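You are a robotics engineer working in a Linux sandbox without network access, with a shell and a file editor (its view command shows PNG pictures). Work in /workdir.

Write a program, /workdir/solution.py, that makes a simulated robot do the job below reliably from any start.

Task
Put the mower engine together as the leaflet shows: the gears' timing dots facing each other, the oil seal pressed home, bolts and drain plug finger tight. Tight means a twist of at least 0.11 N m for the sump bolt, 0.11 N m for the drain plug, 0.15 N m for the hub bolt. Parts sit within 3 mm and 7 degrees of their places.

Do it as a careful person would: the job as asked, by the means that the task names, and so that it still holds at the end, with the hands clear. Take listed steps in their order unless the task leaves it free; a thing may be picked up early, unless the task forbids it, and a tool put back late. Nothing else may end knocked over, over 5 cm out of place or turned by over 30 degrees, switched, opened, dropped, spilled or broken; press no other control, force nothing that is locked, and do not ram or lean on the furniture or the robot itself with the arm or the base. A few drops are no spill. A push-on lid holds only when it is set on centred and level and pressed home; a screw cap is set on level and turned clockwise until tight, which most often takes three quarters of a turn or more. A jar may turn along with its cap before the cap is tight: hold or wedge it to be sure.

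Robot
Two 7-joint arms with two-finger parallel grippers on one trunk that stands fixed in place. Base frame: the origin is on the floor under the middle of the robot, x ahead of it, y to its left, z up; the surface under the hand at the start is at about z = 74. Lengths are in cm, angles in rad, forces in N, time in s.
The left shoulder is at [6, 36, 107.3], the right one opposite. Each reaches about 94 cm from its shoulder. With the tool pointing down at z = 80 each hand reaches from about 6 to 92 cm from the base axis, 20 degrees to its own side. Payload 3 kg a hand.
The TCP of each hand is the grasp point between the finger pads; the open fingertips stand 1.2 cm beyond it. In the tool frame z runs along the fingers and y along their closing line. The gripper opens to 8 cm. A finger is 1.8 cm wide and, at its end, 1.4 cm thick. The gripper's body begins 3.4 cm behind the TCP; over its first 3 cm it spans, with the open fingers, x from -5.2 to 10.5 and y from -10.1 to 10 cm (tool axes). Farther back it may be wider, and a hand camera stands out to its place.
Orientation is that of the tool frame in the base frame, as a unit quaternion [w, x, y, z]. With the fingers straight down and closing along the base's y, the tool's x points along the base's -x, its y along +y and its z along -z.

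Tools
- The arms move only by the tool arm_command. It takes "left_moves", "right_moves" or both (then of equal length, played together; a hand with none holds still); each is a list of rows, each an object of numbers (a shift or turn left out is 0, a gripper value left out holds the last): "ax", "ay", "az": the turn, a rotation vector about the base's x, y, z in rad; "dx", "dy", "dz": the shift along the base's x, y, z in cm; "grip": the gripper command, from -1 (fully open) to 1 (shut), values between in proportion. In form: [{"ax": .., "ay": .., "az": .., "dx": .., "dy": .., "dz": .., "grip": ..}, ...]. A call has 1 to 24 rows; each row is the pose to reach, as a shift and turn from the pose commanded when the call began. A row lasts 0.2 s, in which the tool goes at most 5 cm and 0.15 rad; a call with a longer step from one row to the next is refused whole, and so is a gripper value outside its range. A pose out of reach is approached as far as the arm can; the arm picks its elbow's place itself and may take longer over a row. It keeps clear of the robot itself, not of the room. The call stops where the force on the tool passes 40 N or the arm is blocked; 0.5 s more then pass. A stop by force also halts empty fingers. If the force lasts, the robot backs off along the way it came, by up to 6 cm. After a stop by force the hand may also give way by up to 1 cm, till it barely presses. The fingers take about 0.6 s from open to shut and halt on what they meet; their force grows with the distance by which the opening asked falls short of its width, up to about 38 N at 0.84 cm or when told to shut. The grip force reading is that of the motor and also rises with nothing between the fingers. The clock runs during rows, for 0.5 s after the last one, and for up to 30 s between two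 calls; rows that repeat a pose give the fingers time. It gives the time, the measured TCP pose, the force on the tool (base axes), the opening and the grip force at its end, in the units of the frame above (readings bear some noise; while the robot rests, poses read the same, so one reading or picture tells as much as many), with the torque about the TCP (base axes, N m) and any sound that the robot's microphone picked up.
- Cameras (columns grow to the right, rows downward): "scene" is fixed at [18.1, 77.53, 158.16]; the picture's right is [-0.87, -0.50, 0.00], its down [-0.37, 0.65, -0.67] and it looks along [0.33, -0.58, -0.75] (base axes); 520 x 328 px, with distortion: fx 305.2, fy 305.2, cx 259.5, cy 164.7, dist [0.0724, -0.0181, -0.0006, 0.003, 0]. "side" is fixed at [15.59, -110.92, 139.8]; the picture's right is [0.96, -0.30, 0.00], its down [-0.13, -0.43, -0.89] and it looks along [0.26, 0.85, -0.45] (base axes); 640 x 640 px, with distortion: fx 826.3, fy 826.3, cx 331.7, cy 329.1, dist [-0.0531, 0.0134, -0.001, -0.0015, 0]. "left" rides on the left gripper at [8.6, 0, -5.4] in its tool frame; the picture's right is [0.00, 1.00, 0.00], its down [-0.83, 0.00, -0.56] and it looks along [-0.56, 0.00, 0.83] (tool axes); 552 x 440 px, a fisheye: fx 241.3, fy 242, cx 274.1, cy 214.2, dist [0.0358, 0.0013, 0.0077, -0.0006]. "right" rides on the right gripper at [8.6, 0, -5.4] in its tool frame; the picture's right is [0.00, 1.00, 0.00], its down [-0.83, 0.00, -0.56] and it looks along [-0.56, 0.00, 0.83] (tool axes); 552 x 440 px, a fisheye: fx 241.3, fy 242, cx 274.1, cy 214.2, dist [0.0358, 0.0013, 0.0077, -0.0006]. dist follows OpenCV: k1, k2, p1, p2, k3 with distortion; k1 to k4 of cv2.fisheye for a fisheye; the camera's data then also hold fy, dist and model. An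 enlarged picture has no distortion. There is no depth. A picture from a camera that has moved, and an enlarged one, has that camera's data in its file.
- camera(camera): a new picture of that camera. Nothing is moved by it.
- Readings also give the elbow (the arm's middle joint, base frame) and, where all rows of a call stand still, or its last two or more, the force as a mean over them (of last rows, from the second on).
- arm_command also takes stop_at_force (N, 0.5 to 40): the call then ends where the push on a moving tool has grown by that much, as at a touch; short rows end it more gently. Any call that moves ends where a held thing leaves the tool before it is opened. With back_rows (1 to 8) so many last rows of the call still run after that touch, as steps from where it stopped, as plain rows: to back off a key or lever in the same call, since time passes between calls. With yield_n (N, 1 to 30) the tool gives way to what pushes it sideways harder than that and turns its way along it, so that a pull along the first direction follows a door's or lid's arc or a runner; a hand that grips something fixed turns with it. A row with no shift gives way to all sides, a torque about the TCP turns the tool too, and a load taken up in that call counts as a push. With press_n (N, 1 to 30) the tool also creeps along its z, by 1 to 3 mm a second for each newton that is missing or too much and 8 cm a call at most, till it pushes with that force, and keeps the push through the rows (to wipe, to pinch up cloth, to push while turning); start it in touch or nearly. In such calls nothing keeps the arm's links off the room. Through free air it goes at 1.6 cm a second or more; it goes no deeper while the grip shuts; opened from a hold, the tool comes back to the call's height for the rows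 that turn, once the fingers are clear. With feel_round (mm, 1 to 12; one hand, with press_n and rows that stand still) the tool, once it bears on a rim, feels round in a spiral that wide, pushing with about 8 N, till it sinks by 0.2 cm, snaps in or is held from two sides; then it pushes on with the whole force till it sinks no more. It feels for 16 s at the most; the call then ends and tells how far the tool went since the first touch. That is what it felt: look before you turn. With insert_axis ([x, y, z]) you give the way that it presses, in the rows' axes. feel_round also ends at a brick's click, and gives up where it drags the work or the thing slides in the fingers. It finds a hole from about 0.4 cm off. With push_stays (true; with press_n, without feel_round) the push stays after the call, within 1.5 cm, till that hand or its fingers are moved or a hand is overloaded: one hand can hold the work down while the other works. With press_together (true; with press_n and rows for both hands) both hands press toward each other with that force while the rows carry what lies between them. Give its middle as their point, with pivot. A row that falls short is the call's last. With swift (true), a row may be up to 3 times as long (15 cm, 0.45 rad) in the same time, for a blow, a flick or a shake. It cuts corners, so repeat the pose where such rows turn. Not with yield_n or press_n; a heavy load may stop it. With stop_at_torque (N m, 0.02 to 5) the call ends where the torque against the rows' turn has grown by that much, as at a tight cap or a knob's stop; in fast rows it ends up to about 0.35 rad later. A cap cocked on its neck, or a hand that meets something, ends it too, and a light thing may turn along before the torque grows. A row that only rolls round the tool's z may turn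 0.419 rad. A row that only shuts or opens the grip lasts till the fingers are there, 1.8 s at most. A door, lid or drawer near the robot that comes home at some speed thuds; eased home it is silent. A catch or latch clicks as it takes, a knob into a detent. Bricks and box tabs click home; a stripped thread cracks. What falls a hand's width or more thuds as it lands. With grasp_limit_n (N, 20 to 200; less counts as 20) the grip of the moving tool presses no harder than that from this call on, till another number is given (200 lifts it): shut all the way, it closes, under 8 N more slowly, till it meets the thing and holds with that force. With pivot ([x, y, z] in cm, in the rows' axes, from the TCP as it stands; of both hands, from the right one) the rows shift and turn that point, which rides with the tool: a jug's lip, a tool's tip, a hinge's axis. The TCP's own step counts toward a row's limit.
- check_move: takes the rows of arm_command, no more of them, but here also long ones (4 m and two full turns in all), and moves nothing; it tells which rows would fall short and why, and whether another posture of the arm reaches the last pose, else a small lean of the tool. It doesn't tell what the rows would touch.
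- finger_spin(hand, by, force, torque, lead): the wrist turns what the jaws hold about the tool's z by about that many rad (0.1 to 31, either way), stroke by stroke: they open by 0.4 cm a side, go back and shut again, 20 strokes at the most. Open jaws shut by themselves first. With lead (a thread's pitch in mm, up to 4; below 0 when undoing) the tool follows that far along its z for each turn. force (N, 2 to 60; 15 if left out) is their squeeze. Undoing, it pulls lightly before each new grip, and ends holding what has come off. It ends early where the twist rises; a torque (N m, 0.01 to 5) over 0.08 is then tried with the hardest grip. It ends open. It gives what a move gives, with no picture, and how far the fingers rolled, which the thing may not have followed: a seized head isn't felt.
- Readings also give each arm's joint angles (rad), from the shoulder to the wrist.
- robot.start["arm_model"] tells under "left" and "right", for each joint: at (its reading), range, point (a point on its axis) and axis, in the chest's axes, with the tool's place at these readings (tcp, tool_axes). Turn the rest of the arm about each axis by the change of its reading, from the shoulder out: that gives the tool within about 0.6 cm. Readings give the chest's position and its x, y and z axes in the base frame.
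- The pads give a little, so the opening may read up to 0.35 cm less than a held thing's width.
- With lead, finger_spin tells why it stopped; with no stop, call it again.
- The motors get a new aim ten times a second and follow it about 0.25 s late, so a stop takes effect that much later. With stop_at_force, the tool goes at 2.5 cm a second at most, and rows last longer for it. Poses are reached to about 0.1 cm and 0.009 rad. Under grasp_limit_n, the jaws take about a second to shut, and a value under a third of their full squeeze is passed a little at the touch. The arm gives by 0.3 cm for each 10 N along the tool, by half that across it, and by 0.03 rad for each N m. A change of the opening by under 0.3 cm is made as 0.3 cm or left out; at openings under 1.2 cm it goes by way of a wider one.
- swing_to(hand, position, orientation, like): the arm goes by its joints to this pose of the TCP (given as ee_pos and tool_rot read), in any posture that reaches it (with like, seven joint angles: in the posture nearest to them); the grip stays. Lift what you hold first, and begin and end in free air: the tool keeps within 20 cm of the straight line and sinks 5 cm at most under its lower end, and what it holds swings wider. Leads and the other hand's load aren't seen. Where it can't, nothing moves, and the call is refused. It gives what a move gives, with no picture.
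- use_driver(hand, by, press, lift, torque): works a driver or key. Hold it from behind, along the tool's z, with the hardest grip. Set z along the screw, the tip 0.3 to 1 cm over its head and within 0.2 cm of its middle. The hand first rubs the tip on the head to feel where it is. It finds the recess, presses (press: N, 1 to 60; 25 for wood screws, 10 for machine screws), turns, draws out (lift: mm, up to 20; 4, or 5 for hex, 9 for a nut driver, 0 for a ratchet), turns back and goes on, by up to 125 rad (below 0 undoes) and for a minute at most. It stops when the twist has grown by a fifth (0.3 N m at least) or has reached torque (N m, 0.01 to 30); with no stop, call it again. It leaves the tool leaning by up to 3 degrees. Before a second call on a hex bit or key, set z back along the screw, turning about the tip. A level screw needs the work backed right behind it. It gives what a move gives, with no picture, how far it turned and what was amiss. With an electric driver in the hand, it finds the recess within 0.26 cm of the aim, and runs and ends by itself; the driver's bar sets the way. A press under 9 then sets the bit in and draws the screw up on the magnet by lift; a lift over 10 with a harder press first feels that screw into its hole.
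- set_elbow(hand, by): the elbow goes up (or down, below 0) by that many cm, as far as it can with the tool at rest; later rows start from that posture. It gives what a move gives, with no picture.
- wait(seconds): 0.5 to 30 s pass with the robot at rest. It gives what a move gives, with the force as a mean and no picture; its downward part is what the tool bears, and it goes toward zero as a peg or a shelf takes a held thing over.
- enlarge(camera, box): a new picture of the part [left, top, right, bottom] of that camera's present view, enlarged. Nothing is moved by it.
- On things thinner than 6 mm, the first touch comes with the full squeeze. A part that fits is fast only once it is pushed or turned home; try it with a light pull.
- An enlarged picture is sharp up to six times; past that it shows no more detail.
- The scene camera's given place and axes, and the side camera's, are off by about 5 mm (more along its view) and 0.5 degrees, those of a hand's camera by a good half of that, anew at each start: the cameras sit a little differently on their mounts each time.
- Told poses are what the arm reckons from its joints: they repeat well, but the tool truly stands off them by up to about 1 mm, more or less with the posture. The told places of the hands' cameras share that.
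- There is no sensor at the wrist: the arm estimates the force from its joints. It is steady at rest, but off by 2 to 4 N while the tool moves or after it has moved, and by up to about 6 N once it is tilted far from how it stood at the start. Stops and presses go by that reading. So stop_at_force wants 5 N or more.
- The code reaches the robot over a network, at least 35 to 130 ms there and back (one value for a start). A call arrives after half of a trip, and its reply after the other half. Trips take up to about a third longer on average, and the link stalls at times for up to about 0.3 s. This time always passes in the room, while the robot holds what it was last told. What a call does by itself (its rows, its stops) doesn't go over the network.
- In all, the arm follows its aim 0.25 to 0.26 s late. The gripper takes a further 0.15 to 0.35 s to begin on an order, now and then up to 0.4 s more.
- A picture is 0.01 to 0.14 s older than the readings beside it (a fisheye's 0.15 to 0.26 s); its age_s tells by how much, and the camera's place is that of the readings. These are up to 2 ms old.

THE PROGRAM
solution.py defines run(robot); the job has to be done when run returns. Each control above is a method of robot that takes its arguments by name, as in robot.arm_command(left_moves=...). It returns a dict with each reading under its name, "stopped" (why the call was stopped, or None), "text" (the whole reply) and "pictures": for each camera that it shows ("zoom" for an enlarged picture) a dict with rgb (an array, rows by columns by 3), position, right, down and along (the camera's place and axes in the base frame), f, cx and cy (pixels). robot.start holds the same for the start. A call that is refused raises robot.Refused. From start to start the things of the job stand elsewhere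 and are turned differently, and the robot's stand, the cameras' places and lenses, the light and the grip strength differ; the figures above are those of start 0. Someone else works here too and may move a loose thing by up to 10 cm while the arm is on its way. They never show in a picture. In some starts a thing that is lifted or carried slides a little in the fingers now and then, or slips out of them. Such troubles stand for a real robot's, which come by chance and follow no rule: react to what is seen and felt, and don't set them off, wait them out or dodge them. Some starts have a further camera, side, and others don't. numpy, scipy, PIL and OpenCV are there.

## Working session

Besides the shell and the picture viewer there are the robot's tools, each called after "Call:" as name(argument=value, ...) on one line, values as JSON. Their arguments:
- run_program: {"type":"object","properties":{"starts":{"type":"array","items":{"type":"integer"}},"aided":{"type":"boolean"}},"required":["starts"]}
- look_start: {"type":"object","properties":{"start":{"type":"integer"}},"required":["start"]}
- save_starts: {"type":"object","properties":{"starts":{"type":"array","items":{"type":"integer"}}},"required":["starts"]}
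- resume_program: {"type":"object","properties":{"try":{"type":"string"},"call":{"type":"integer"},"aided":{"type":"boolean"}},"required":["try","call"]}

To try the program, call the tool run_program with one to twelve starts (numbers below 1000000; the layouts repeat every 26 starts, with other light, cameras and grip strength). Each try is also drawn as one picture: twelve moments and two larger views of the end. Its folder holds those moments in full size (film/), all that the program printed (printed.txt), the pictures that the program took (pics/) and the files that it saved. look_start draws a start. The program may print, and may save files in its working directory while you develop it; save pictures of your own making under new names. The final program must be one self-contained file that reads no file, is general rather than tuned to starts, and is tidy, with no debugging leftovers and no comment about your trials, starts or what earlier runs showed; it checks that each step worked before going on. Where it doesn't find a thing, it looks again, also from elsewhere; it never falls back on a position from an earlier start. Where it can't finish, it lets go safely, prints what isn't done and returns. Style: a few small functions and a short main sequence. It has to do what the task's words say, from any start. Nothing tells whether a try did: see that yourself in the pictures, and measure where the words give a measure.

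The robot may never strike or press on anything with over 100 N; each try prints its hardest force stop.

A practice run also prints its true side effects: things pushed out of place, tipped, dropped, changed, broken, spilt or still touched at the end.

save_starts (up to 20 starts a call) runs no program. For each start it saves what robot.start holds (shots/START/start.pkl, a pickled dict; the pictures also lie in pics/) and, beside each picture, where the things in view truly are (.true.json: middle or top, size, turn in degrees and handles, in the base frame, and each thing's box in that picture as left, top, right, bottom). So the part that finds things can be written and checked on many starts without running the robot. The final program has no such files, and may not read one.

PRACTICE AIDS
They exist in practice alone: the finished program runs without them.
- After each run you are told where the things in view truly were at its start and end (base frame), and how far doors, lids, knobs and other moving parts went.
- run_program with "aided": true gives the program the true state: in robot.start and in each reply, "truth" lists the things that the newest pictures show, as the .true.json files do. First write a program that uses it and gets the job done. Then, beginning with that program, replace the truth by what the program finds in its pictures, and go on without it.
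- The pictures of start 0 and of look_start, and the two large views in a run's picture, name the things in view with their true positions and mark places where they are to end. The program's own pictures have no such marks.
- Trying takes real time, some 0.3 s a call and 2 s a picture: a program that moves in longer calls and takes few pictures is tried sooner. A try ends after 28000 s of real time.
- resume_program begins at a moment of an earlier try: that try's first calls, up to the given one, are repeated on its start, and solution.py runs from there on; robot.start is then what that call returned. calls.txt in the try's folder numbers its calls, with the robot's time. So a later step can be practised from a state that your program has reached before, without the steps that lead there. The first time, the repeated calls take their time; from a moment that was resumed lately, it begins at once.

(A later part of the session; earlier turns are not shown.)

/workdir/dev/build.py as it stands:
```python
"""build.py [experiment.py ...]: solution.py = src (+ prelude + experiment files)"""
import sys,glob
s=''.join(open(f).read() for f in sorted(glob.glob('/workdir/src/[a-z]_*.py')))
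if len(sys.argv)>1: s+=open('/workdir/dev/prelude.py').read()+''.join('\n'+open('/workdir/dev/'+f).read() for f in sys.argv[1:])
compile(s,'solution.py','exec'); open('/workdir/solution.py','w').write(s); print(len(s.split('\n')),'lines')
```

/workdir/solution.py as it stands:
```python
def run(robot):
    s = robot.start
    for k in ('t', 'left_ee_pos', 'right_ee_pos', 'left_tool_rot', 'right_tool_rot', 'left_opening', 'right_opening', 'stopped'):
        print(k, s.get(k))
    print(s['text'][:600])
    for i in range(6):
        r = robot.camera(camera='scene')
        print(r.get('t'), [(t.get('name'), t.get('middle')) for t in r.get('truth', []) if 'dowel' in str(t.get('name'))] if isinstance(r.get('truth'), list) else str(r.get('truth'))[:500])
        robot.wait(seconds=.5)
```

```bash
cd /workdir && python3 dev/build.py && cmp solution.py dev/solution_055.py && echo same; cat dev/slips.py | head -60; python3 dev/slips.py 40 | cut -c1-200
```

```text
2395 lines
same
import glob,re,sys
import numpy as np
for p in sorted(glob.glob('/workdir/runs/0[34]*_start*/log.txt'))+sorted(glob.glob('/workdir/runs/0[5-9]*_start*/log.txt')):
    run=p.split('/')[-2]
    if int(run[:3])<int(sys.argv[1]): continue
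    L=open(p).read().split('\n'); pick=None
    for i,l in enumerate(L):
        m=re.match(r'>> pick (\d+) t(\d+) (.*?)@(\[.*?\])',l)
        if m: pick=m; tp=None
        if pick and tp is None and 'grasp_limit_n' in l and ' g0.0 {' in l: tp=int(re.search(r' t(\d+)',l)[1])
        m=re.match(r'Trouble: the (.*) slipped out',l)
        if m:
            kind=m[1]; prev=L[i-1]; at=re.search(r'-> (\[.*?\])',prev); t=re.search(r' t(\d+)',prev)
            nxt=next((x for x in L[i:] if x.startswith('>> approach') and kind in x),'')
            f=re.search(r'@(\[.*?\])(/\d+)?',nxt)
            a=np.array(eval(at[1])) if at else np.zeros(3); b=np.array(eval(f[1])) if f else None
            print(f'{run[:3]}/{run[9:]:3} {kind:13} from {pick[4]:22} after {int(t[1])-tp if t and tp else -1:3}s at {a}', '->', b, (f[2] or '') if f else '', f'd={np.linalg.norm((a-b)[:2]):.1f}' if f else '')
040/12  sump bolt     from [-2.1, -14.1, 0.7]     after   1s at [ -2.52 -16.71   3.52] -> [ 14.6 -11.1   0.7]  d=18.0
043/0   gasket        from [9.7, -28.9, 1.3]      after   4s at [ 14.49 -18.74  10.99] -> None  
043/12  dowel         from [-17.6, -22.6, 1.2]    after   6s at [-5.16 -5.12 21.61] -> [-13.3  -2.8   1.2]  d=8.5
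045/32  sump bolt     from [-7.6, -13.3, 0.7]     after   7s at [-14.04  -3.52  14.13] -> [-11.9  -6.8   0.7] /84 d=3.9
046/11  seal          from [-12.3, 6.8, 0.6]      after   1s at [-13.53   5.95   4.05] -> [-12.7   6.7   0.4]  d=1.1
046/38  sump bolt     from [-2.1, -14.1, 0.7]     after   2s at [ -2.38 -16.96   3.39] -> [ -2.6 -11.4   0.7] /84 d=5.6
047/13  sump bolt     from [-10.9, -26.3, 0.7]    after  11s at [  5.23 -27.05   8.41] -> [ -0.7 -25.4   0.6] /83 d=6.2
047/14  washer        from [-13.5, -21.3, 1.6]    after   3s at [-13.52 -20.94   8.16] -> [-18.1 -20.3   0.1]  d=4.6
047/14  washer        from [-18.0, -20.4, 0.1]    after  23s at [11.6  -6.13 17.19] -> [11.4 -6.3  0.1]  d=0.3
047/15  washer        from [-13.5, -21.3, 1.4]    after   9s at [ -8.31 -16.37  11.58] -> [ -9.3 -14.8   0.8] /24 d=1.9
047/15  dowel         from [-13.3, 2.9, 1.3]      after  19s at [ -3.19 -12.86  14.44] -> [ -2.3 -13.1   0.5] /90 d=0.9
047/15  dowel         from [13.9, 64.4, 1.4]      after   2s at [13.93 64.28  5.47] -> None  
047/18  crank gear    from [4.5, 48.1, 1.1]       after   2s at [ 4.83 48.13  5.68] -> [ 4.5 48.   1. ]  d=0.4
047/18  spool         from [19.1, -3.0, 0.7]      after  18s at [13.94  1.67 16.9 ] -> [18.6 -5.5  0.8] /108 d=8.6
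047/18  hub bolt      from [-1.5, -44.5, 0.9]     after  12s at [  8.61 -31.98   5.24] -> [  8.1 -32.9   0.9] /74 d=1.1
047/18  hub bolt      from [22.0, -34.2, 0.9]     after  20s at [ 11.39 -10.78  18.18] -> [ 4.5 -7.   2.3] /180 d=7.9
048/43  dowel         from [-15.7, -15.9, 1.2]    after  28s at [-1.25 12.8  12.86] -> [-14.1  -3.2   1.3]  d=20.5
048/43  sump bolt     from [2.5, -8.9, 1.0]       after   4s at [ 2.67 -9.78  8.76] -> [  2.6 -10.4   0.6] /84 d=0.6
048/43  hub bolt      from [21.4, -23.0, 0.9]     after   2s at [ 20.82 -24.99   4.07] -> [ 21.6 -22.9   0.9] /74 d=2.2
049/39  washer        from [-13.5, -21.2, 1.5]    after   4s at [-13.47 -20.95  12.45] -> [-12.  -21.6   1.3] /42 d=1.6
049/39  gasket        from [9.8, -29.0, 1.3]      after   2s at [ 14.79 -25.69   6.36] -> [ 10.1 -29.6   1.3]  d=6.1
049/39  sump bolt     from [-17.8, -16.9, 0.6]    after  32s at [-0.72 16.73 16.16] -> [-11.1 -42.2   0.7] /83 d=59.8
049/39  sump bolt     from [19.9, -22.1, 0.7]     after   3s at [ 20.18 -21.79   7.3 ] -> [ 20.  -23.4   0.6] /83 d=1.6
049/39  hub           from [19.9, 17.1, 1.5]      after   5s at [18.09 13.88 10.1 ] -> [17.9 13.6  1.6]  d=0.3
049/40  camshaft      from [21.0, 32.1, 4.0]      after   3s at [20.98 31.94 11.99] -> [19.6 33.5  2.7] /56 d=2.1
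049/40  governor gear from [19.5, 0.2, 1.1]       after  39s at [-9.61  6.47 16.37] -> [-18.4   6.9   1. ]  d=8.8
049/40  sump bolt     from [-11.9, 22.0, 0.7]     after  17s at [-15.19   5.34  19.29] -> [ 8.1 -5.7  0.4] /90 d=25.8
049/42  sump bolt     from [-17.9, -16.1, 0.6]    after   2s at [-17.47 -15.96   3.67] -> [-17.4 -17.4   0.6] /83 d=1.4
049/44  sump bolt     from [-9.3, -32.9, 0.7]     after   6s at [ -7.97 -30.96   8.69] -> [-10.  -33.8   0.6] /83 d=3.5
049/44  sump bolt     from [-9.2, -36.1, 0.7]     after   3s at [-10.13 -34.94   8.86] -> [-12.1 -43.    0.7] /84 d=8.3
049/45  crank gear    from [20.7, 30.7, 1.1]      after   9s at [19.25 30.22 10.56] -> [20.5 23.6  1.1]  d=6.7
049/45  governor gear from [17.6, 9.1, 1.2]       after   4s at [17.64  9.05 11.28] -> [17.6  9.   1.1]  d=0.1
049/45  hub bolt      from [-5.6, -11.6, 0.9]     after  12s at [  8.12 -19.86   7.41] -> [ 10.3 -23.9   0.9] /74 d=4.6
049/59  dowel         from [-12.0, 20.1, 1.2]     after   7s at [-8.21 14.9  11.59] -> [-9.7 17.   0.5] /90 d=2.6
049/59  sump bolt     from [-12.1, 21.8, 0.7]     after   3s at [-11.89  21.44   5.94] -> [-12.   22.1   0.7] /83 d=0.7
051/52  gasket        from [0.0, 0.0, 8.8]        after   7s at [ 1.24 -3.79 19.84] -> [-0.1  0.2  8.1]  d=4.2
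051/52  gasket        from [-0.1, -0.1, 9.0]      after  30s at [ 4.92  3.89 10.14] -> [-0.6 -0.   8.9]  d=6.8
051/55  seal          from [-13.0, -39.0, 0.4]    after   1s at [-12.59 -40.35   4.36] -> [-13.1 -39.5   0.5]  d=1.0
051/57  dowel         from [-17.6, -24.7, 1.2]    after   6s at [-11.02 -24.21   7.89] -> [-11.4 -24.1   1.2]  d=0.4
051/64  sump bolt     from [-2.1, -14.1, 0.6]     after   2s at [ -2.39 -16.7    4.82] -> [ -4.3 -12.3   0.6] /84 d=4.8
```

```bash
cd /workdir && grep -n "CAM\b.*=\|DOWEL_HOLES *=\|BOLT_HOLES *=\|ENGINE_MIDDLE *=\|PLATE *=" src/*.py | head; grep -n -A32 "^CASE" src/b_models.py | head -80; grep -n -B3 -A14 "^BODY_SKIN" src/*.py; grep -n "bare" src/h_recognise.py
```

```text
src/b_models.py:6:BOLT_HOLES = [(-8.03, -4.90), (4.50, 8.965), (4.29, -4.81), (-6.30, 7.866)]
src/b_models.py:7:DOWEL_HOLES = [(-1.924, -6.307), (-.872, 11.05)]
src/b_models.py:8:CAM, GOVERNOR, STRAINER, DRAIN = (0, 5.4), (-5.01, 4.04), (-5.39, -2.40), (-2.98, 5.79)
src/b_models.py:9:ENGINE_MIDDLE = (-1, 2, 8)
src/b_models.py:21:PLATE = box(-10.18, 8.37, -8.38, 12.77, 0, .6, seen='')
23:CASE = Model([Prism(wall(), 0, 8, .78, seen='top'), *ears(BOLT_HOLES, .985, 8, .435), *ears(DOWEL_HOLES, .985, 8, .53),
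24-              *CRANK, PLATE, disc(4, 0, 6.25, seen=''), disc(1.5, 0, 7, seen=''),
25-              disc(1.44, 0, 7.22, 1.17, STRAINER, seen='top'), disc(.8, 0, 7, at=GOVERNOR, seen=''),
26-              disc(.35, 7, 10, at=GOVERNOR, seen='side'),
27-              box(5.6, 8.5, -3, 3, 0, 7, seen=''), box(8.3, 12.15, -3.9, 3.9, 0, 7.6, seen=''),
28-              *(disc(.55, 0, 1.1, at=(x, y), seen='') for x in (-9.48, 7.67) for y in (-7.68, 12.07))], .25)
29-RACKS = Model([box(-7.7, -4.2, -39.2, -19.4, 0, 4.75), box(-15.2, -11.7, -35.4, -27.3, 0, 1.35),
30-               box(-1.15, 2.2, -16.15, -12.45, 0, 3.), box(7, 10.6, 29.4, 33, 0, 2.1),
31-               box(4.8, 5.9, -36.8, -16.8, 0, 1.2), box(11.1, 12.2, -36.8, -16.8, 0, 1.2),
32-               box(5.9, 11.1, -27.6, -26, 0, .4), disc(1.7, 0, 1.4, at=(-13.5, -21.3)),
33-               disc(1.2, 0, 2.2, at=(-13.5, -21.3))], .4)
34-
35-
36-def flange_bolt(tip, radius, length, flange, head, top):
37-    return Model([disc(tip, 0, .24, seen='bottom'), disc(radius, .24, length, seen='side bottom'),
38-                  disc(flange, length, length + .18, seen='top bottom'),
39-                  hexagon(head, length + .18, top, seen='top')], .08)
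40-
41-
42-MODELS = {
43-    'crank gear': Model([Gear(18, rad(10), [(1.577, .164), (1.8, .134), (1.98, .06)], 0, 1.2),
44-                         disc(1.554, 1.2, 2.19, 1.267, seen='top side')]),
45-    'camshaft': Model([disc(.55, 0, .15, seen=''), disc(.7, .15, 1.6, seen='bottom'), disc(1.3, 1.6, 4.7, seen=''),
46-                       Gear(36, rad(5), [(3.33, .174), (3.6, .132), (3.767, .048)], 4.7, 5.8),
47-                       disc(.72, 5.8, 7.85, seen='top side'), disc(.525, 7.85, 8, seen='top')], .1),
48-    'strainer': Model([disc(.92, 0, .08, seen=''), disc(1, .08, 2.92), disc(.92, 2.92, 3, seen='top')], .1),
49-    'governor gear': Model([Gear(16, 0, [(1.377, .152), (1.6, .119), (1.773, .057)], 0, 1.17),
50-                            disc(.796, 1.17, 2.05, .374)], .1),
51-    'washer': Model([disc(1.9, 0, .3, 1.28)]),
52-    'spool': Model([disc(1, 0, .23), disc(.65, .23, 1.31), disc(.55, 1.31, 1.41, seen='top')], .1),
53-    'dowel': Model([disc(.35, 0, .15, seen=''), disc(.5, .15, 2.25), disc(.35, 2.25, 2.4, seen='top')], .08),
54-    'gasket': Model([Prism(wall(.04), 0, .12, .87, seen='top'), *ears(BOLT_HOLES, 1.02, .12, .43),
55-                     *ears(DOWEL_HOLES, 1.02, .12, .5)], .25),
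src/b_models.py-72-             box(-3.15, 3.15, -10.1, 10.1, -10.5, -7), box(-5.25, -2, -1.7, 1.7, -8.2, -4.4)]
src/b_models.py-73-HAND_REAR = [box(8.3, 10.9, -1.3, 1.3, -6, -4.8), box(7.5, 10.9, -1.3, 1.3, -8.4, -6), box(3, 7.5, -.8, .8, -9.8, -7.),
src/b_models.py-74-             disc(4.4, -16, -10.5), box(-3, 3, -8.5, -2, -14.5, -10.7)]
src/b_models.py:75:BODY_SKIN = Model(HAND_BODY + HAND_REAR).skin(.9)
src/b_models.py-76-
src/b_models.py-77-
src/b_models.py-78-def fingers(opening):
src/b_models.py-79-    steps = ((0, 1.4, -.6, 1.2), (.3, 2.1, -1.5, -.6), (.8, 2.7, -3.4, -1.5))
src/b_models.py-80-    return [box(-.9, .9, side * (opening / 2 + inner), side * (opening / 2 + outer), low, high)
src/b_models.py-81-            for side in (-1, 1) for inner, outer, low, high in steps]
204:        self.bare = (gather(views, self.masked([view.green for view in views]), self.spots) > 0).any(0)
205:        self.top = Prism(self.spots[~widened(~self.bare, 2)] * (1, 1, 0), 0, 0)
222:        """The leaflet stands where a straight edge of its width bounds the bare top."""
223:        bare = cv2.GaussianBlur(self.bare.astype('f4'), (0, 0), 1)
229:            values = bare[tuple(np.moveaxis(np.clip(cells, 0, np.array(bare.shape) - 1), -1, 0))]
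327:        taken = solid[0] & ~self.bare & (self.top.beside(self.spots) < 0) & (scene.floor(self.spots) == scene.level)
334:        scene.bare = self.spots[::4, ::4][(self.bare & (self.top.beside(self.spots) < -6))[::4, ::4]]
355:    """Raise Trouble if the picture shows bare bench top where a loose part should be."""
```

```bash
cd /workdir && cat src/d_arms.py; cat dev/dry.py; ls dev | tr '\n' ' '
```

```text
# ----------------------------------------------------------------------------------------- arms

DOWN = pose(axes=np.diag([-1., 1., -1.]))
CAMERA_PLACE = (8.6, 0, -5.4)
FOREARM = np.array([(0, 2, 6), (.06, -3.5, 5.6), (0, -8, 5.7), (.18, -8.5, 4.7), (.34, -8, 4.7), (.5, -4, 5.5), (.62, 0, 6)])


class Trouble(Exception):
    """A step went wrong; the text says how."""


class Refusal(Trouble):
    """The robot did not take a call."""


class Arm:
    """The kinematics of one arm, for many postures at once."""

    def __init__(self, start, name):
        model, chest = start['arm_model'][name], pose(start['chest position'], np.array(start['chest axes']).T)
        self.zero, self.range = np.array(model['at']), np.array(model['range'])
        self.points, self.axes = carry(chest, model['point']), unit(np.array(model['axis']) @ chest[:3, :3].T)
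        self.tool = chest @ pose(model['tcp'], np.array(model['tool_axes']).T)
        self.shoulder = self.points[0]
        self.other_shoulder = disc(23, 0, 200, at=self.shoulder[:2] * (1, -1))

    def forward(self, joints):
        frames = np.tile(np.eye(4), (len(joints), 1, 1))
        points, axes = np.zeros((2, len(joints), 7, 3))
        for k in range(7):
            axes[:, k] = frames[:, :3, :3] @ self.axes[k]
            points[:, k] = frames[:, :3, :3] @ self.points[k] + frames[:, :3, 3]
            frames[:, :3, 3] -= points[:, k]
            frames[:, :3] = turn(axes[:, k] * (joints[:, k] - self.zero[k])[:, None]) @ frames[:, :3]
            frames[:, :3, 3] += points[:, k]
        return frames @ self.tool, points, axes

    def solve(self, goals, joints, rounds=30):
        """Postures for the goals from the given ones, and their strain (inf where none is found)."""
        low, high = (self.range + [.1, -.1]).T
        for step in range(rounds + 1):
            tools, points, axes = self.forward(joints)
            error = np.c_[(goals[:, :3, 3] - tools[:, :3, 3]) / 30,
                          Rotation.from_matrix(goals[:, :3, :3] @ tools[:, :3, :3].mT).as_rotvec()]
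            pinch = np.maximum(0, low + .4 - joints) - np.maximum(0, joints - high + .4)
            if step == rounds:
                strain = 4 * (pinch ** 2).sum(1) + .3 * joints[:, 2] ** 2 + .1 * joints[:, 4] ** 2
                return joints, np.where((norm(error, axis=1) < .004) & (joints[:, 3] > .35), strain, np.inf)
            rates = np.concatenate([np.cross(axes, tools[:, None, :3, 3] - points) / 30, axes], 2).mT
            ease = (pinch - joints * [0, 0, .15, 0, .05, 0, 0]) * (step < rounds - 8)
            rest = error - (rates @ ease[..., None])[..., 0]
            change = ease + (rates.mT @ np.linalg.solve(rates @ rates.mT + 1e-3 * np.eye(6), rest[..., None]))[..., 0]
            joints = np.clip(joints + change / np.maximum(1, 2.5 * abs(change).max(1, keepdims=True)), low, high)

    def postures(self, goals):
        """The easiest posture for each goal, and its strain."""
        seeds = np.tile([0, .3, 0, 1.7, 0, 1.2, 0], (3, len(goals), 1))
        seeds[..., 0] = np.arctan2(*(goals[:, 1::-1, 3] - self.shoulder[1::-1]).T) * self.axes[0, 2]
        seeds[..., 6] = np.array([-2.7, -.8, 1.1])[:, None]
        joints, strain = self.solve(np.tile(goals, (3, 1, 1)), seeds.reshape(-1, 7))
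        best = strain.reshape(3, -1).argmin(0) * len(goals) + np.arange(len(goals))
        return joints[best], strain[best]

    def balls(self, joints):
        """Centres of the balls that fill the FOREARM: each lies a share of the way to the elbow, and outwards."""
        _, points, axes = self.forward(joints)
        elbow, wrist, across = points[:, 3], points[:, 4], axes[:, 5] * np.sign(self.shoulder[1])
        return np.stack([wrist + share * (elbow - wrist) + side * across for share, side, _ in FOREARM], 1)


class Hand:
    """One arm with its gripper and camera."""

    def __init__(self, robot, name, readings):
        self.robot, self.name, self.readings = robot, name, readings
        self.arm, self.mount = Arm(robot.start, name), np.zeros(6)
        self.lens = {key: value for key, value in robot.start['pictures'][name].items() if key != 'rgb'}
        self.size = np.array(robot.start['pictures'][name]['rgb'].shape[1::-1])
        self.offset, told = np.zeros(3), View(self.lens, self.mount).told
        self.offset = told[:3, 3] - carry(self.tool, CAMERA_PLACE)
        self.camera, self.aim = inv(self.tool) @ told, self.tool
        self.load = self.grasp = self.origin = None
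        self.snapped = False

    def call(self, control, **arguments):
        try:
            reply = getattr(self.robot, control)(**arguments)
        except self.robot.Refused as refusal:
            raise Refusal(f'{control} was refused: {refusal}') from refusal
        self.readings.update(reply)
        self.snapped |= 'snap' in reply['text'].partition('heard')[2]
        if self.load and 'left the tool' in str(reply.get('stopped')):
            self.aim, self.origin = self.tool, None
            raise Trouble(f'the {self.load.kind} slipped out')
        return reply

    def reading(self, name):
        return np.array(self.readings[f'{self.name}_{name}'])

    @property
    def tool(self):
        """The tool's pose, as the camera's told place has it."""
        axes = Rotation.from_quat(np.roll(self.reading('tool_rot'), -1)).as_matrix()
        return pose(self.reading('ee_pos') + self.offset, axes)

    @property
    def opening(self):
        return float(self.reading('opening'))

    def way_to(self, goal):
        """The shift and turn from the commanded pose to a goal."""
        return np.r_[(goal - self.aim)[:3, 3], rotation_between(self.aim, goal)]

    def note_aim(self, aim, reply):
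        """Keep track of the commanded pose; it is the measured one after a hard stop or where the arm fell short."""
        lost = 'measured one' in reply['text'] or 'out of reach' in reply['text'] or not close(aim, self.tool, 1, .1)
        self.aim = self.tool if lost else aim
        return not reply['stopped']

    def send(self, steps, grip=None, **options):
        """Play rows of shift and turn; returns whether nothing stopped them."""
        rows = [dict(zip(('dx', 'dy', 'dz', 'ax', 'ay', 'az'), map(float, step))) for step in steps]
        if grip is not None:
            for row, opening in zip(rows, np.broadcast_to(grip, len(rows))):
                row['grip'] = float(np.clip(1 - opening / 4, -1, 1))
        reply, way = self.call('arm_command', **{self.name + '_moves': rows}, **options), steps[-1]
        if reply['stopped']:
            along = way * np.repeat((1, 400), 3)
            way = way * (self.way_to(self.tool) @ along) / (way @ along + 1e-9)
        aim = shifted(turned(self.aim, way[3:], self.aim[:3, 3]), way[:3])
        return self.note_aim(self.tool if 'press_n' in options else aim, reply)

    def grip(self, opening, **options):
        self.send(np.zeros((2, 6)), opening, **options)

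    def move(self, goal, guard=None, stride=3., **options):
        """Go straight to a pose; a guard stops at that force. Returns whether nothing stopped it."""
        way = self.way_to(goal)
        count = math.ceil(max(norm(way[:3]) / stride, norm(way[3:]) / (.05 if guard else .12), 1))
        if guard:
            options['stop_at_force'] = guard
        for done in range(0, count, 22):
            shares = np.minimum(np.arange(1, min(22, count - done) + 3), min(22, count - done)) / count
            if not self.send(shares[:, None] * way, **options):
                return False
        return True

    def creep(self, goal, guard=10., stride=1.):
        """A guarded move that goes on as long as it gains ground. Returns the distance still to go."""
        left = math.inf
        for _ in range(6):
            free = self.move(goal, guard, stride)
            before, left = left, norm(goal[:3, 3] - self.tool[:3, 3])
            if free or left < .05 or left > before - .08:
                break
        return left

    def press(self, force, rows=12, way=(0, 0, 0)):
        """Push straight down, on the spot or along a way, giving way to the sides; the push stays on afterwards."""
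        steps = np.outer(np.arange(1, rows + 1) / rows, np.r_[way, 0, 0, 0])
        self.send(steps, press_n=force, yield_n=10 if steps.any() else 2, insert_axis=[0, 0, -1])

    def stroke(self, start, opening, angle, **options):
        """Let go, roll back to the start pose, grip and roll clockwise; returns the angle that it got round."""
        roll, rest = np.r_[0, 0, 0, self.aim[:3, 2]], self.way_to(start)
        back = rest @ roll
        rows = [0 * roll, *np.outer(np.linspace(0, back, math.ceil(abs(back) / .41) + 1)[1:], roll), rest, rest]
        if not self.send(rows, [opening] * (len(rows) - 1) + [0], grasp_limit_n=200):
            raise Trouble('the hand met something as it turned')
        rows = np.outer(np.linspace(0, angle, math.ceil(angle / .41) + 1)[1:], np.r_[0, 0, 0, self.aim[:3, 2]])
        self.send(rows, **options)
        return rotation_between(start, self.aim) @ start[:3, 2]

    def twist(self, opening, back):
        """Roll back open, grip, roll a little clockwise, hold and let go; returns the torque that the thing withstood."""
        angles = np.r_[0, -back, -back, -back, .07 - back, [.14 - back] * 3]
        self.send(np.outer(angles, np.r_[0, 0, 0, self.aim[:3, 2]]), [opening] * 3 + [0] * 5)
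        held = self.reading('ft_torque')
        self.grip(opening)
        return (self.reading('ft_torque') - held) @ self.aim[:3, 2]

    def swing(self, goal, joints):
        """Go to a pose by the joints; returns whether nothing stopped it, or None where the arm finds no way."""
        turn_to = np.roll(Rotation.from_matrix(goal[:3, :3]).as_quat(), 1)
        with contextlib.suppress(Refusal):
            return self.note_aim(goal, self.call('swing_to', hand=self.name, position=(goal[:3, 3] - self.offset).tolist(),
                                                 orientation=turn_to.tolist(), like=joints.tolist()))

    def glide(self, goal, joints):
        """A guarded move that ends in a swing if the arm can't go straight; returns whether it got there."""
        return self.move(goal, 16) and (close(goal, self.tool, .6, .06) or self.swing(goal, joints))

    def view_from(self, tool):
        """What the camera would see from a pose of the tool; it has no picture."""
        camera = tool @ self.camera
        axes = dict(zip(('right', 'down', 'along', 'position'), camera[:3].T))
        return View({**self.lens, **axes}, self.mount, [(Model(HAND_BODY + fingers(self.opening)), tool)])

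    def framed(self, pixels):
        """Which pixels lie in the part of the picture that the hand leaves free."""
        return (pixels > 10).all(-1) & (pixels < (self.size[0] - 10, self.lens['cy'] + 70)).all(-1)

    def look(self, points=None):
        """An enlarged picture that takes in the points, or else the whole picture."""
        aim = self.view_from(self.tool)
        if points is None:
            picture = self.call('camera', camera=self.name)['pictures'][self.name]
        else:
            pixels = np.clip(aim.pixels(points), 20, (self.size[0] - 20, self.lens['cy'] + 135))
            half = np.clip(np.ptp(pixels, axis=0).max() / 2, 46, 170)
            middle = np.clip((pixels.min(0) + pixels.max(0)) / 2, half, self.size - half)
            frame = np.r_[middle - half, middle + half].astype(int).tolist()
            picture = self.call('enlarge', camera=self.name, box=frame)['pictures']['zoom']
        drift = picture['position'] - carry(self.tool, CAMERA_PLACE)
        self.offset, self.aim = self.offset + drift, shifted(self.aim, drift / 2)
        return View(picture, self.mount, self.view_from(self.tool).screens)
"""offline dry run of the planning: actions teleport"""
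from lib import *
def first_stocks():
    runs={}
    for p in sorted(glob.glob('/workdir/runs/0*_start*')):
        m=re.match(r'(\d+)_start(\d+)$',p.split('/')[-1])
        if m and int(m[1])>=34 and glob.glob(p+'/state_*') and os.path.exists(p+'/start.pkl'):
            n=min(int(q[-8:-4]) for q in glob.glob(p+'/state_*'))
            if n<140 and state(p.split('/')[-1],n)['extra'].get('after')=='stock': runs[int(m[2])]=(p.split('/')[-1],n)
    return runs
def seat_it(scene,t,seat):
    t.frame,t.seated=seat,True
    if t.kind in THREADED: t.frame=raised(t.frame,THREADS[t.kind].home+scene.level-t.place[2])
def upto(run,n,stop):
    scene=offline(run,n)
    for kind in FITS:
        if kind==stop: break
        for t,seat in zip(scene.loose(kind),scene.seats(kind)): seat_it(scene,t,seat)
    return scene
def settle(scene,t,frame):
    t.frame=frame; m=t.middle; tilt=t.model.settled(tilt_of(frame)) if t.model.radius<5 else 0
    if abs(tilt-tilt_of(frame))>.05:
        t.frame=flat(0,0,scene.floor(t.foot),heading(frame[:3,2]))@t.model.tipped(tilt); t.frame=shifted(t.frame,(m-t.middle)*(1,1,0))
def dry(scene,kind,things=None,most=8):
    out=[]
    for _ in range(most):
        ts,seats=things or scene.loose(kind),scene.seats(kind)
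        if not ts: return out+['MISSING'],False
        options=[(plan,t) for t in ts for seat in seats if (plan:=scene.plan(t,seat))]
        if options:
            plan,t=min(options,key=lambda o:o[0].cost)
            if plan.cost>6: out.append(f'cost {plan.cost:.1f}')
            seat_it(scene,t,min(seats,key=lambda seat:norm((seat-plan.seat)[:3,3]))); return out,True
        for t,plan,action in ways_out(scene,ts):
            if plan: break
        else: return out+[f'NONE {rel(scene,ts[0].frame)[:3,3].round(1)}'],False
        if action is nudge:
            w=unit((plan.seat-t.frame)[:3,3]*(1,1,0)); out.append(f'nudge {plan.cost:.1f} {w[:2].round(1)} o{plan.opening}'); f=shifted(t.frame,3.2*w); t.frame=f; settle(scene,t,raised(f,scene.floor(t.foot)-t.foot[2]))
        else:
            out.append(f'{"shift" if t.kind==kind else "shift "+t.kind} {plan.cost:.1f} {np.degrees(tilt_of(t.frame)):.0f}>{np.degrees(tilt_of(plan.seat)):.0f}'); settle(scene,t,plan.seat)
    return out+['ENDLESS'],False
if __name__=='__main__':
    runs=first_stocks()
    for s in [int(a) for a in sys.argv[1].split(',')]:
        if s not in runs: continue
        scene=offline(*runs[s]); res=[]; t0=time.time()
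        for kind in FITS:
            while scene.seats(kind):
                out,ok=dry(scene,kind)
                if out: res.append(f'{kind}: '+', '.join(out))
                if not ok:
                    t=(scene.loose(kind) or [None])[0]
                    if t is None: t=Thing(kind,scene.seats(kind)[0]); scene.things.append(t)
                    seat_it(scene,t,scene.seats(kind)[0])
        print(s,res,f'{time.time()-t0:.0f}s',flush=True)
NOTES.md _m.py ba.py base.py build.py chain.py d1.py diag.py dm.py dry.py e ed.py fits.py full.py guess0.py hard.sh hunt.py ins.py k1.py lg lib.py lint.py log.sh mont.py near.py ov p1.py p2.py p3.py pk.py prelude.py q1.py q2.py q3.py q4.py q5.py q6.py r shape.py slips.py soft.py solution_055.py src_044 src_045 src_047 src_048 src_049 src_051 src_055 svy.py t1.py t10.py t11.py t12.py t13.py t14.py t15.py t2.py t3.py t4.py t5.py t6.py t7.py t8.py t9.py t_b.py t_b2.py t_b3.py t_b4.py t_b5.py t_b6.py t_drag.py t_dw.py t_edge.py t_fa.py t_fa2.py t_ferry.py t_g2.py t_gask.py t_hunt.py t_id.py t_id2.py t_lead.py t_loc.py t_nook.py t_piv.py t_plate.py t_plate2.py t_reg.py t_right.py t_shank.py t_stock.py t_turn.py tid tq trk.py tw.py v1.py v10.py v2.py v3.py v4.py v5.py v6.py v7.py v8.py v9.py vw.py x1.py x2.py x3.py x4.py x5.py x6.py x7.py x8.py y1.py y2.py z1.py z2.py 
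```

```bash
cd /workdir && cat dev/lib.py | head -90; cat dev/t_edge.py; cat dev/r; nproc; sed -n 195,240p src/h_recognise.py; sed -n 322,352p src/h_recognise.py
```

```text
"""dev: load all src modules into one namespace + drawing helpers"""
import sys,glob,pickle,re,time
sys.path.insert(0,'/workdir/dev')
for f in sorted(glob.glob('/workdir/src/[a-y]_*.py')):
    exec(compile(open(f).read(),f,'exec'),globals())
from vw import load,mont
np.set_printoptions(precision=3,suppress=True,linewidth=170)
def qpose(s): q=s['q']; return pose(s['p'],Rotation.from_quat([q[1],q[2],q[3],q[0]]).as_matrix())
def overlay(view,items,screens=(),crop=None,size=None):
    im=view.rgb.copy()
    allp=[]
    k=1 if crop is None else 2
    im=cv2.resize(im,None,fx=k,fy=k,interpolation=cv2.INTER_CUBIC)
    for model,T in items:
        P,n=view.model_edges(model,T,screens)
        if not len(P): continue
        px=view.pixels(P); off,ok=view.match(px,n,max(2,.05*view.scale(T[:3,3]))); allp.append(px)
        for u,o,f in zip(px,off,ok):
            u=(u+.5)*k-.5
            cv2.circle(im,(int(u[0]*16),int(u[1]*16)),12,(0,255,0) if f and abs(o)<max(1,.025*view.scale(T[:3,3])) else (255,0,255),-1,cv2.LINE_AA,4)
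    if crop is not None and allp:
        p=np.concatenate(allp)*k; c=(p.min(0)+p.max(0))/2; h=(p.max(0)-p.min(0)).max()/2*crop+10
        im=cv2.getRectSubPix(im,(int(2*h),int(2*h)),tuple(map(float,c)))
    return im
def show(T): return f'{T[:3,3]} yaw {np.degrees(heading(T[:3,0])):.2f} axis {T[:3,2]}'
import json
def truths(n):
    T={}
    for f in glob.glob(f'/workdir/shots/{n}/pics/*.true.json'):
        d=json.load(open(f))
        for t in (d if isinstance(d,list) else d['things']): T[(t['name'],tuple(t['centre']))]=t
    return list(T.values())
def true_bench(n):
    g=[t for t in truths(n) if 'gasket' in t['name']][0]['centre']; return flat(g[0]-8.1,g[1]+26.6,74)
def start(n): return pickle.load(open(f'/workdir/shots/{n}/start.pkl','rb'))
import os
def run_views(run, mounts=None):
    """call number -> View of each look of a run"""
    d=rundir(run); logs=[]
    with open(d+'/views.pkl','rb') as f:
        while True:
            try: logs.append(pickle.load(f))
            except EOFError: break
    pics=[(p,json.load(open(p[:-4]+'.json'))) for p in sorted(glob.glob(d+'/pics/*.png'),key=lambda p:int(p.split('/')[-1].split('_')[0])) if re.search('zoom|left|right',p.split('/')[-1])]
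    out={}
    for l in logs[::-1]:
        while pics:
            p,j=pics.pop()
            if np.allclose(j['position'],l['lens']['position'],atol=.02) and abs(j['f']-l['lens']['f'])<.5: break
        else: raise KeyError(l['call'])
        v=View({**l['lens'],'rgb':np.ascontiguousarray(cv2.imread(p)[...,::-1])},l['mount'],[(Model(HAND_BODY+fingers(l['opening'])),l['tool'])])
        v.tool,v.hand,v.call=l['tool'],l['hand'],l['call']; out[l['call']]=v
    return dict(sorted(out.items()))
def state(run,n): return pickle.load(open(rundir(run)+f'/state_{n:04d}.pkl','rb'))
def survey_run(n): return sorted(glob.glob(f'/workdir/runs/03[4-9]_start{n}'))[-1].split('/')[-1]
def rundir(run): return sorted(glob.glob(f'/workdir/runs/{run}*'),key=len)[0]
class _FakeRobot:
    Refused=RuntimeError
    def __init__(s,start): s.start=start
def offline(run,n):
    """Scene of a checkpoint, with hands that cannot move"""
    st=state(run,n); start=pickle.load(open(rundir(run)+'/start.pkl','rb')); r=_FakeRobot(start); readings=dict(start)
    hands=[Hand(r,k,readings) for k in ('left','right')]
    for h,m in zip(hands,st['mounts']): h.mount=m
    scene=Scene(hands); scene.place_engine(st['bench']); scene.bare=st.get('bare')
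    for kind,frame,seated,prisms in st['things'][2:]:
        t=Thing(kind,frame,LEAFLET if kind=='leaflet' else prisms and Model([Prism(*p,seen='') for p in prisms])); t.seated=seated; scene.things.append(t)
    return scene
def rel(scene,T): return inv(scene.bench)@T
def plan_map(scene,centre=(0,0),half=45,size=700,mark=None):
    """top view of the blocks in the bench frame, x up, y left"""
    im=np.full((size,size,3),40,'u1'); k=size/2/half; B=inv(scene.bench)
    px=lambda P:np.c_[size/2-(P[:,1]-centre[1])*k,size/2-(P[:,0]-centre[0])*k].round().astype('i4')
    bl=sorted(((b,t) for t in scene.things for b in t.blocks()),key=lambda p:p[0].high)
    for b,t in bl:
        P=hull(b.circles,24); P=carry(B,np.c_[P,np.zeros(len(P))]); h=b.high-scene.level
        c=(255,80,80) if t is mark else (200,0,200) if t.kind=='obstacle' else tuple([int(min(255,90+h*9))]*3)
        (cv2.polylines(im,[px(P)],True,c,2) if b.wall else cv2.fillPoly(im,[px(P)],c))
    for t in scene.things:
        if not t.seated and t.kind not in('case','racks'):
            cv2.putText(im,t.kind if t.kind!='obstacle' else f'{t.model.height:.1f}',tuple(map(int,px(carry(B,[carry(t.frame,(*t.model.prisms[0].middle,0))]))[0])),0,.4,(255,255,0),1)
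    return im
def best_view(V,point,upto=999):
    vs=[v for c,v in V.items() if c<=upto and v.covers(v.pixels(point),20)]
    return max(vs,key=lambda v:v.scale(point)*(.3+unit(v.eye-point)[2]))
def crop_at(v,point,half,size=700):
    h=int(half*v.scale(point)); im=cv2.getRectSubPix(v.rgb,(2*h,2*h),tuple(map(float,v.pixels(point))))
    return cv2.resize((255*(im/255.)**.8).astype('u1'),(size,size),interpolation=cv2.INTER_CUBIC)
def save_grid(ims,n):
    ims=list(ims); ims+=[np.zeros_like(ims[0])]*(-len(ims)%n)
from dry import *
for s,(run,n) in list(first_stocks().items())[:40:3]:
    sc=offline(run,n); b=carry(inv(sc.bench),sc.bare); print(s,sc.bench[:2,3].round(),b.min(0)[:2].round(1),b.max(0)[:2].round(1))
#!/bin/sh
OMP_NUM_THREADS=1 OPENBLAS_NUM_THREADS=1 PYTHONUNBUFFERED=1 PYTHONPATH=$PYTHONPATH:/workdir/dev exec timeout ${T:-500} python3 "$@"
2


class Survey:
    """Pictures of the bench, and what in them is not yet explained."""

    def __init__(self, scene, views):
        self.scene, self.views = scene, views
        self.hidden = [view.outlined(view.screens, .5) for view in views]
        self.spots = chart(scene, .5)
        self.bare = (gather(views, self.masked([view.green for view in views]), self.spots) > 0).any(0)
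        self.top = Prism(self.spots[~widened(~self.bare, 2)] * (1, 1, 0), 0, 0)
        self.explain([(CASE_PIECES[0] if model is CASE else model, frame) for model, frame in scene.screens()])

    def masked(self, images):
        return [np.where(hidden, np.nan, image) for hidden, image in zip(self.hidden, images)]

    def explain(self, screens, margin=.2):
        self.hidden = [hidden | view.outlined(screens, margin) for view, hidden in zip(self.views, self.hidden)]

    def add(self, thing):
        self.scene.things.append(thing)
        self.explain([(thing.model, thing.frame)], .2 if thing.kind in MODELS else 1)

    def near(self, point):
        return [view for view in self.views if view.covers(view.pixels(point), 10)]

    def find_leaflet(self):
        """The leaflet stands where a straight edge of its width bounds the bare top."""
        bare = cv2.GaussianBlur(self.bare.astype('f4'), (0, 0), 1)
        outside = np.r_[grid((-1.5, -.5), np.linspace(-21, 21, 15)), grid((.5, 2, 4), (-23, -21.7, 21.7, 23))]
        inside = np.r_[grid((.5, 1.5), np.linspace(-19, 19, 15)), grid((.5, 2, 4), (-20.3, -19, 19, 20.3))]
        places, options = grid(np.arange(12, 44, .5), np.arange(-24, 24, .5)), []
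        for yaw in np.radians(np.arange(-30, 31, 1.5)):
            cells = ((places[:, None] + np.r_[outside, inside] @ turn(yaw * Z)[:2, :2].T + (24.25, 54.25)) * 2).astype(int)
            values = bare[tuple(np.moveaxis(np.clip(cells, 0, np.array(bare.shape) - 1), -1, 0))]
            scores = values[:, :len(outside)].mean(1) - values[:, len(outside):].mean(1)
            options.append((scores.max(), flat(*places[scores.argmax()], 0, yaw)))
        score, frame = max(options, key=lambda option: option[0])
        if score > .35:
            self.add(Thing('leaflet', self.scene.bench @ frame, LEAFLET))

    def sightings(self, kind, images):
        """Poses in which the pictures' colours and edges suggest a part."""
        model = MODELS[kind]
        step = np.clip(model.radius / 8, .3, .7)
        spots = chart(self.scene, step)
    def find_rest(self):
        """Whatever else stands on the bench becomes an obstacle, as high as the pictures allow."""
        scene, odd = self.scene, self.masked([~view.green for view in self.views])
        solid = np.array([average(gather(self.views, odd, self.spots + z * Z)) > .9 for z in np.arange(.3, 6, .5)])
        heights = .5 + .5 * np.cumprod(solid, 0).sum(0)
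        taken = solid[0] & ~self.bare & (self.top.beside(self.spots) < 0) & (scene.floor(self.spots) == scene.level)
        taken = widened(~widened(~taken, 1), 1)
        tiles = cv2.connectedComponents(taken.astype('u1'))[1] + 1000 * (self.spots[..., :2] // 5 @ (1, 100))
        for tile in np.unique(tiles[taken]):
            cells = taken & (tiles == tile)
            outline = np.pad(hull(self.spots[cells] * (1, 1, 0), 4), ((0, 0), (0, 1)), constant_values=.4)
            scene.things.append(Thing('obstacle', pose(scene.level * Z), Model([Prism(outline, 0, heights[cells].max(), seen='')])))
        scene.bare = self.spots[::4, ::4][(self.bare & (self.top.beside(self.spots) < -6))[::4, ::4]]


def take_stock(scene, views=()):
    """Look over the whole bench, and note anew where all loose things are."""
    views, former = [*views, *overview(scene)], scene.loose()
    scene.things = [thing for thing in scene.things if thing.seated or thing.kind in FIXTURES]
    survey = Survey(scene, views)
    survey.find_leaflet()
    for kind in sorted(FITS, key=lambda kind: (kind == scene.task, kind in ('hub bolt', 'dowel'), -MODELS[kind].radius)):
        if scene.seats(kind):
            survey.find(kind, [thing.frame for thing in former if thing.kind == kind])
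    if scene.task and len(scene.loose(scene.task)) < len(scene.seats(scene.task)):
        survey.hunt(scene.task)
    for gear in scene.loose(*DOTS):
        read_dot(scene, gear, survey.near(gear.middle))
    survey.find_rest()
    scene.just_seen = True
```

```bash
cd /workdir && dev/r dev/t_edge.py; grep -n "^LEAFLET" -A3 src/*.py; sed -n 68,76p src/b_models.py; cat dev/t_ferry.py
```

```text
2 [58.  8.] [-12. -42.] [36. 58.]
0 [53.  3.] [-12. -42.] [32. 58.]
1 [ 53. -17.] [-12. -42.] [34. 60.]
7 [68. -7.] [-12. -42.] [34. 60.]
29 [58. 18.] [-12. -42.] [34. 58.]
10 [ 58. -22.] [-12. -42.] [34. 60.]
30 [43. -7.] [-14. -42.] [40. 60.]
14 [ 53. -17.] [-12. -44.] [34. 60.]
17 [63. -7.] [-12. -42.] [34. 60.]
20 [58. -2.] [-12. -42.] [34. 58.]
23 [48.  8.] [-12. -42.] [38. 62.]
43 [63. -7.] [-12. -42.] [34. 60.]
41 [53. 13.] [-12. -42.] [38. 60.]
45 [63. 23.] [-12. -42.] [36. 60.]
src/h_recognise.py:14:LEAFLET = Model([box(k, 26.4 - k, -21, 21, 0, min(26.6, 2 * k + 2), seen='') for k in range(13)])
src/h_recognise.py-15-
src/h_recognise.py-16-
src/h_recognise.py-17-def chart(scene, step):
    'hub bolt': flange_bolt(.33, .47, 2.38, 1.1, 1.62, 3.38),
}

HAND_BODY = [box(-2.1, 2.1, -10.1, 10.1, -5, -3.4), box(-2.6, 2.6, -10.1, 10.1, -7, -5),
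             box(-3.15, 3.15, -10.1, 10.1, -10.5, -7), box(-5.25, -2, -1.7, 1.7, -8.2, -4.4)]
HAND_REAR = [box(8.3, 10.9, -1.3, 1.3, -6, -4.8), box(7.5, 10.9, -1.3, 1.3, -8.4, -6), box(3, 7.5, -.8, .8, -9.8, -7.),
             disc(4.4, -16, -10.5), box(-3, 3, -8.5, -2, -14.5, -10.7)]
BODY_SKIN = Model(HAND_BODY + HAND_REAR).skin(.9)

from dry import *
def teleport(hand,tool,joints):
    q=hand.arm.solve(tool[None],joints[None])[0][0]; r=hand.readings; n=hand.name
    r[n+'_joint angles']=q; r[n+'_ee_pos']=tool[:3,3]-hand.offset; r[n+'_tool_rot']=np.roll(Rotation.from_matrix(tool[:3,:3]).as_quat(),1); hand.aim=tool
runs=first_stocks(); ims=[]
for s in [int(a) for a in sys.argv[1].split(',')]:
    scene=offline(*runs[s]); im=plan_map(scene,(5,5),55,700); B=inv(scene.bench); k=700/110
    px=lambda P:np.c_[350-(P[:,1]-5)*k,350-(P[:,0]-5)*k].round().astype('i4')
    for kind in FITS:
        while scene.seats(kind):
            ts,seats=scene.loose(kind),scene.seats(kind)
            options=[(plan,t) for t in ts for seat in seats if (plan:=scene.plan(t,seat))]
            if not options:
                t=(ts or [Thing(kind,seats[0])])[0]; scene.things+=[t]*(not ts); seat_it(scene,t,seats[0]); continue
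            plan,t=min(options,key=lambda o:o[0].cost); h=plan.hand
            teleport(h,t.frame@plan.grasp,plan.fetch_joints); h.readings[h.name+'_opening']=plan.width; h.load,h.grasp=t,plan.grasp; scene.things.remove(t)
            t0=time.time(); way=list(zip(*waypoints(scene,h,raised(plan.seat,max(0,scene.level+FITS[kind].mouth-plan.seat[2,3])+.8),plan.seat_joints,0)))
            T=np.array([g for g,_ in way]); Q=np.array([q for _,q in way[1:]]); err=norm((h.arm.forward(Q)[0]-T[1:])[:,:3,3],axis=1).max()
            P=carry(B,(T@inv(h.grasp))[:,:3,3]); cv2.polylines(im,[px(P)],False,(0,255,0),1)
            print(s,kind,h.name,len(T),'z',P[:,2].round(1),f'dq {abs(np.diff(np.r_[[h.reading("joint angles")],Q],axis=0)).max():.2f} err {err:.2f} {time.time()-t0:.1f}s',flush=True)
            h.load=None; scene.things.append(t); seat_it(scene,t,min(seats,key=lambda seat:norm((seat-plan.seat)[:3,3])))
    ims.append(im)
pickle.dump(ims,open(f'/tmp/ims_{sys.argv[1][0]}.pkl','wb'))
```

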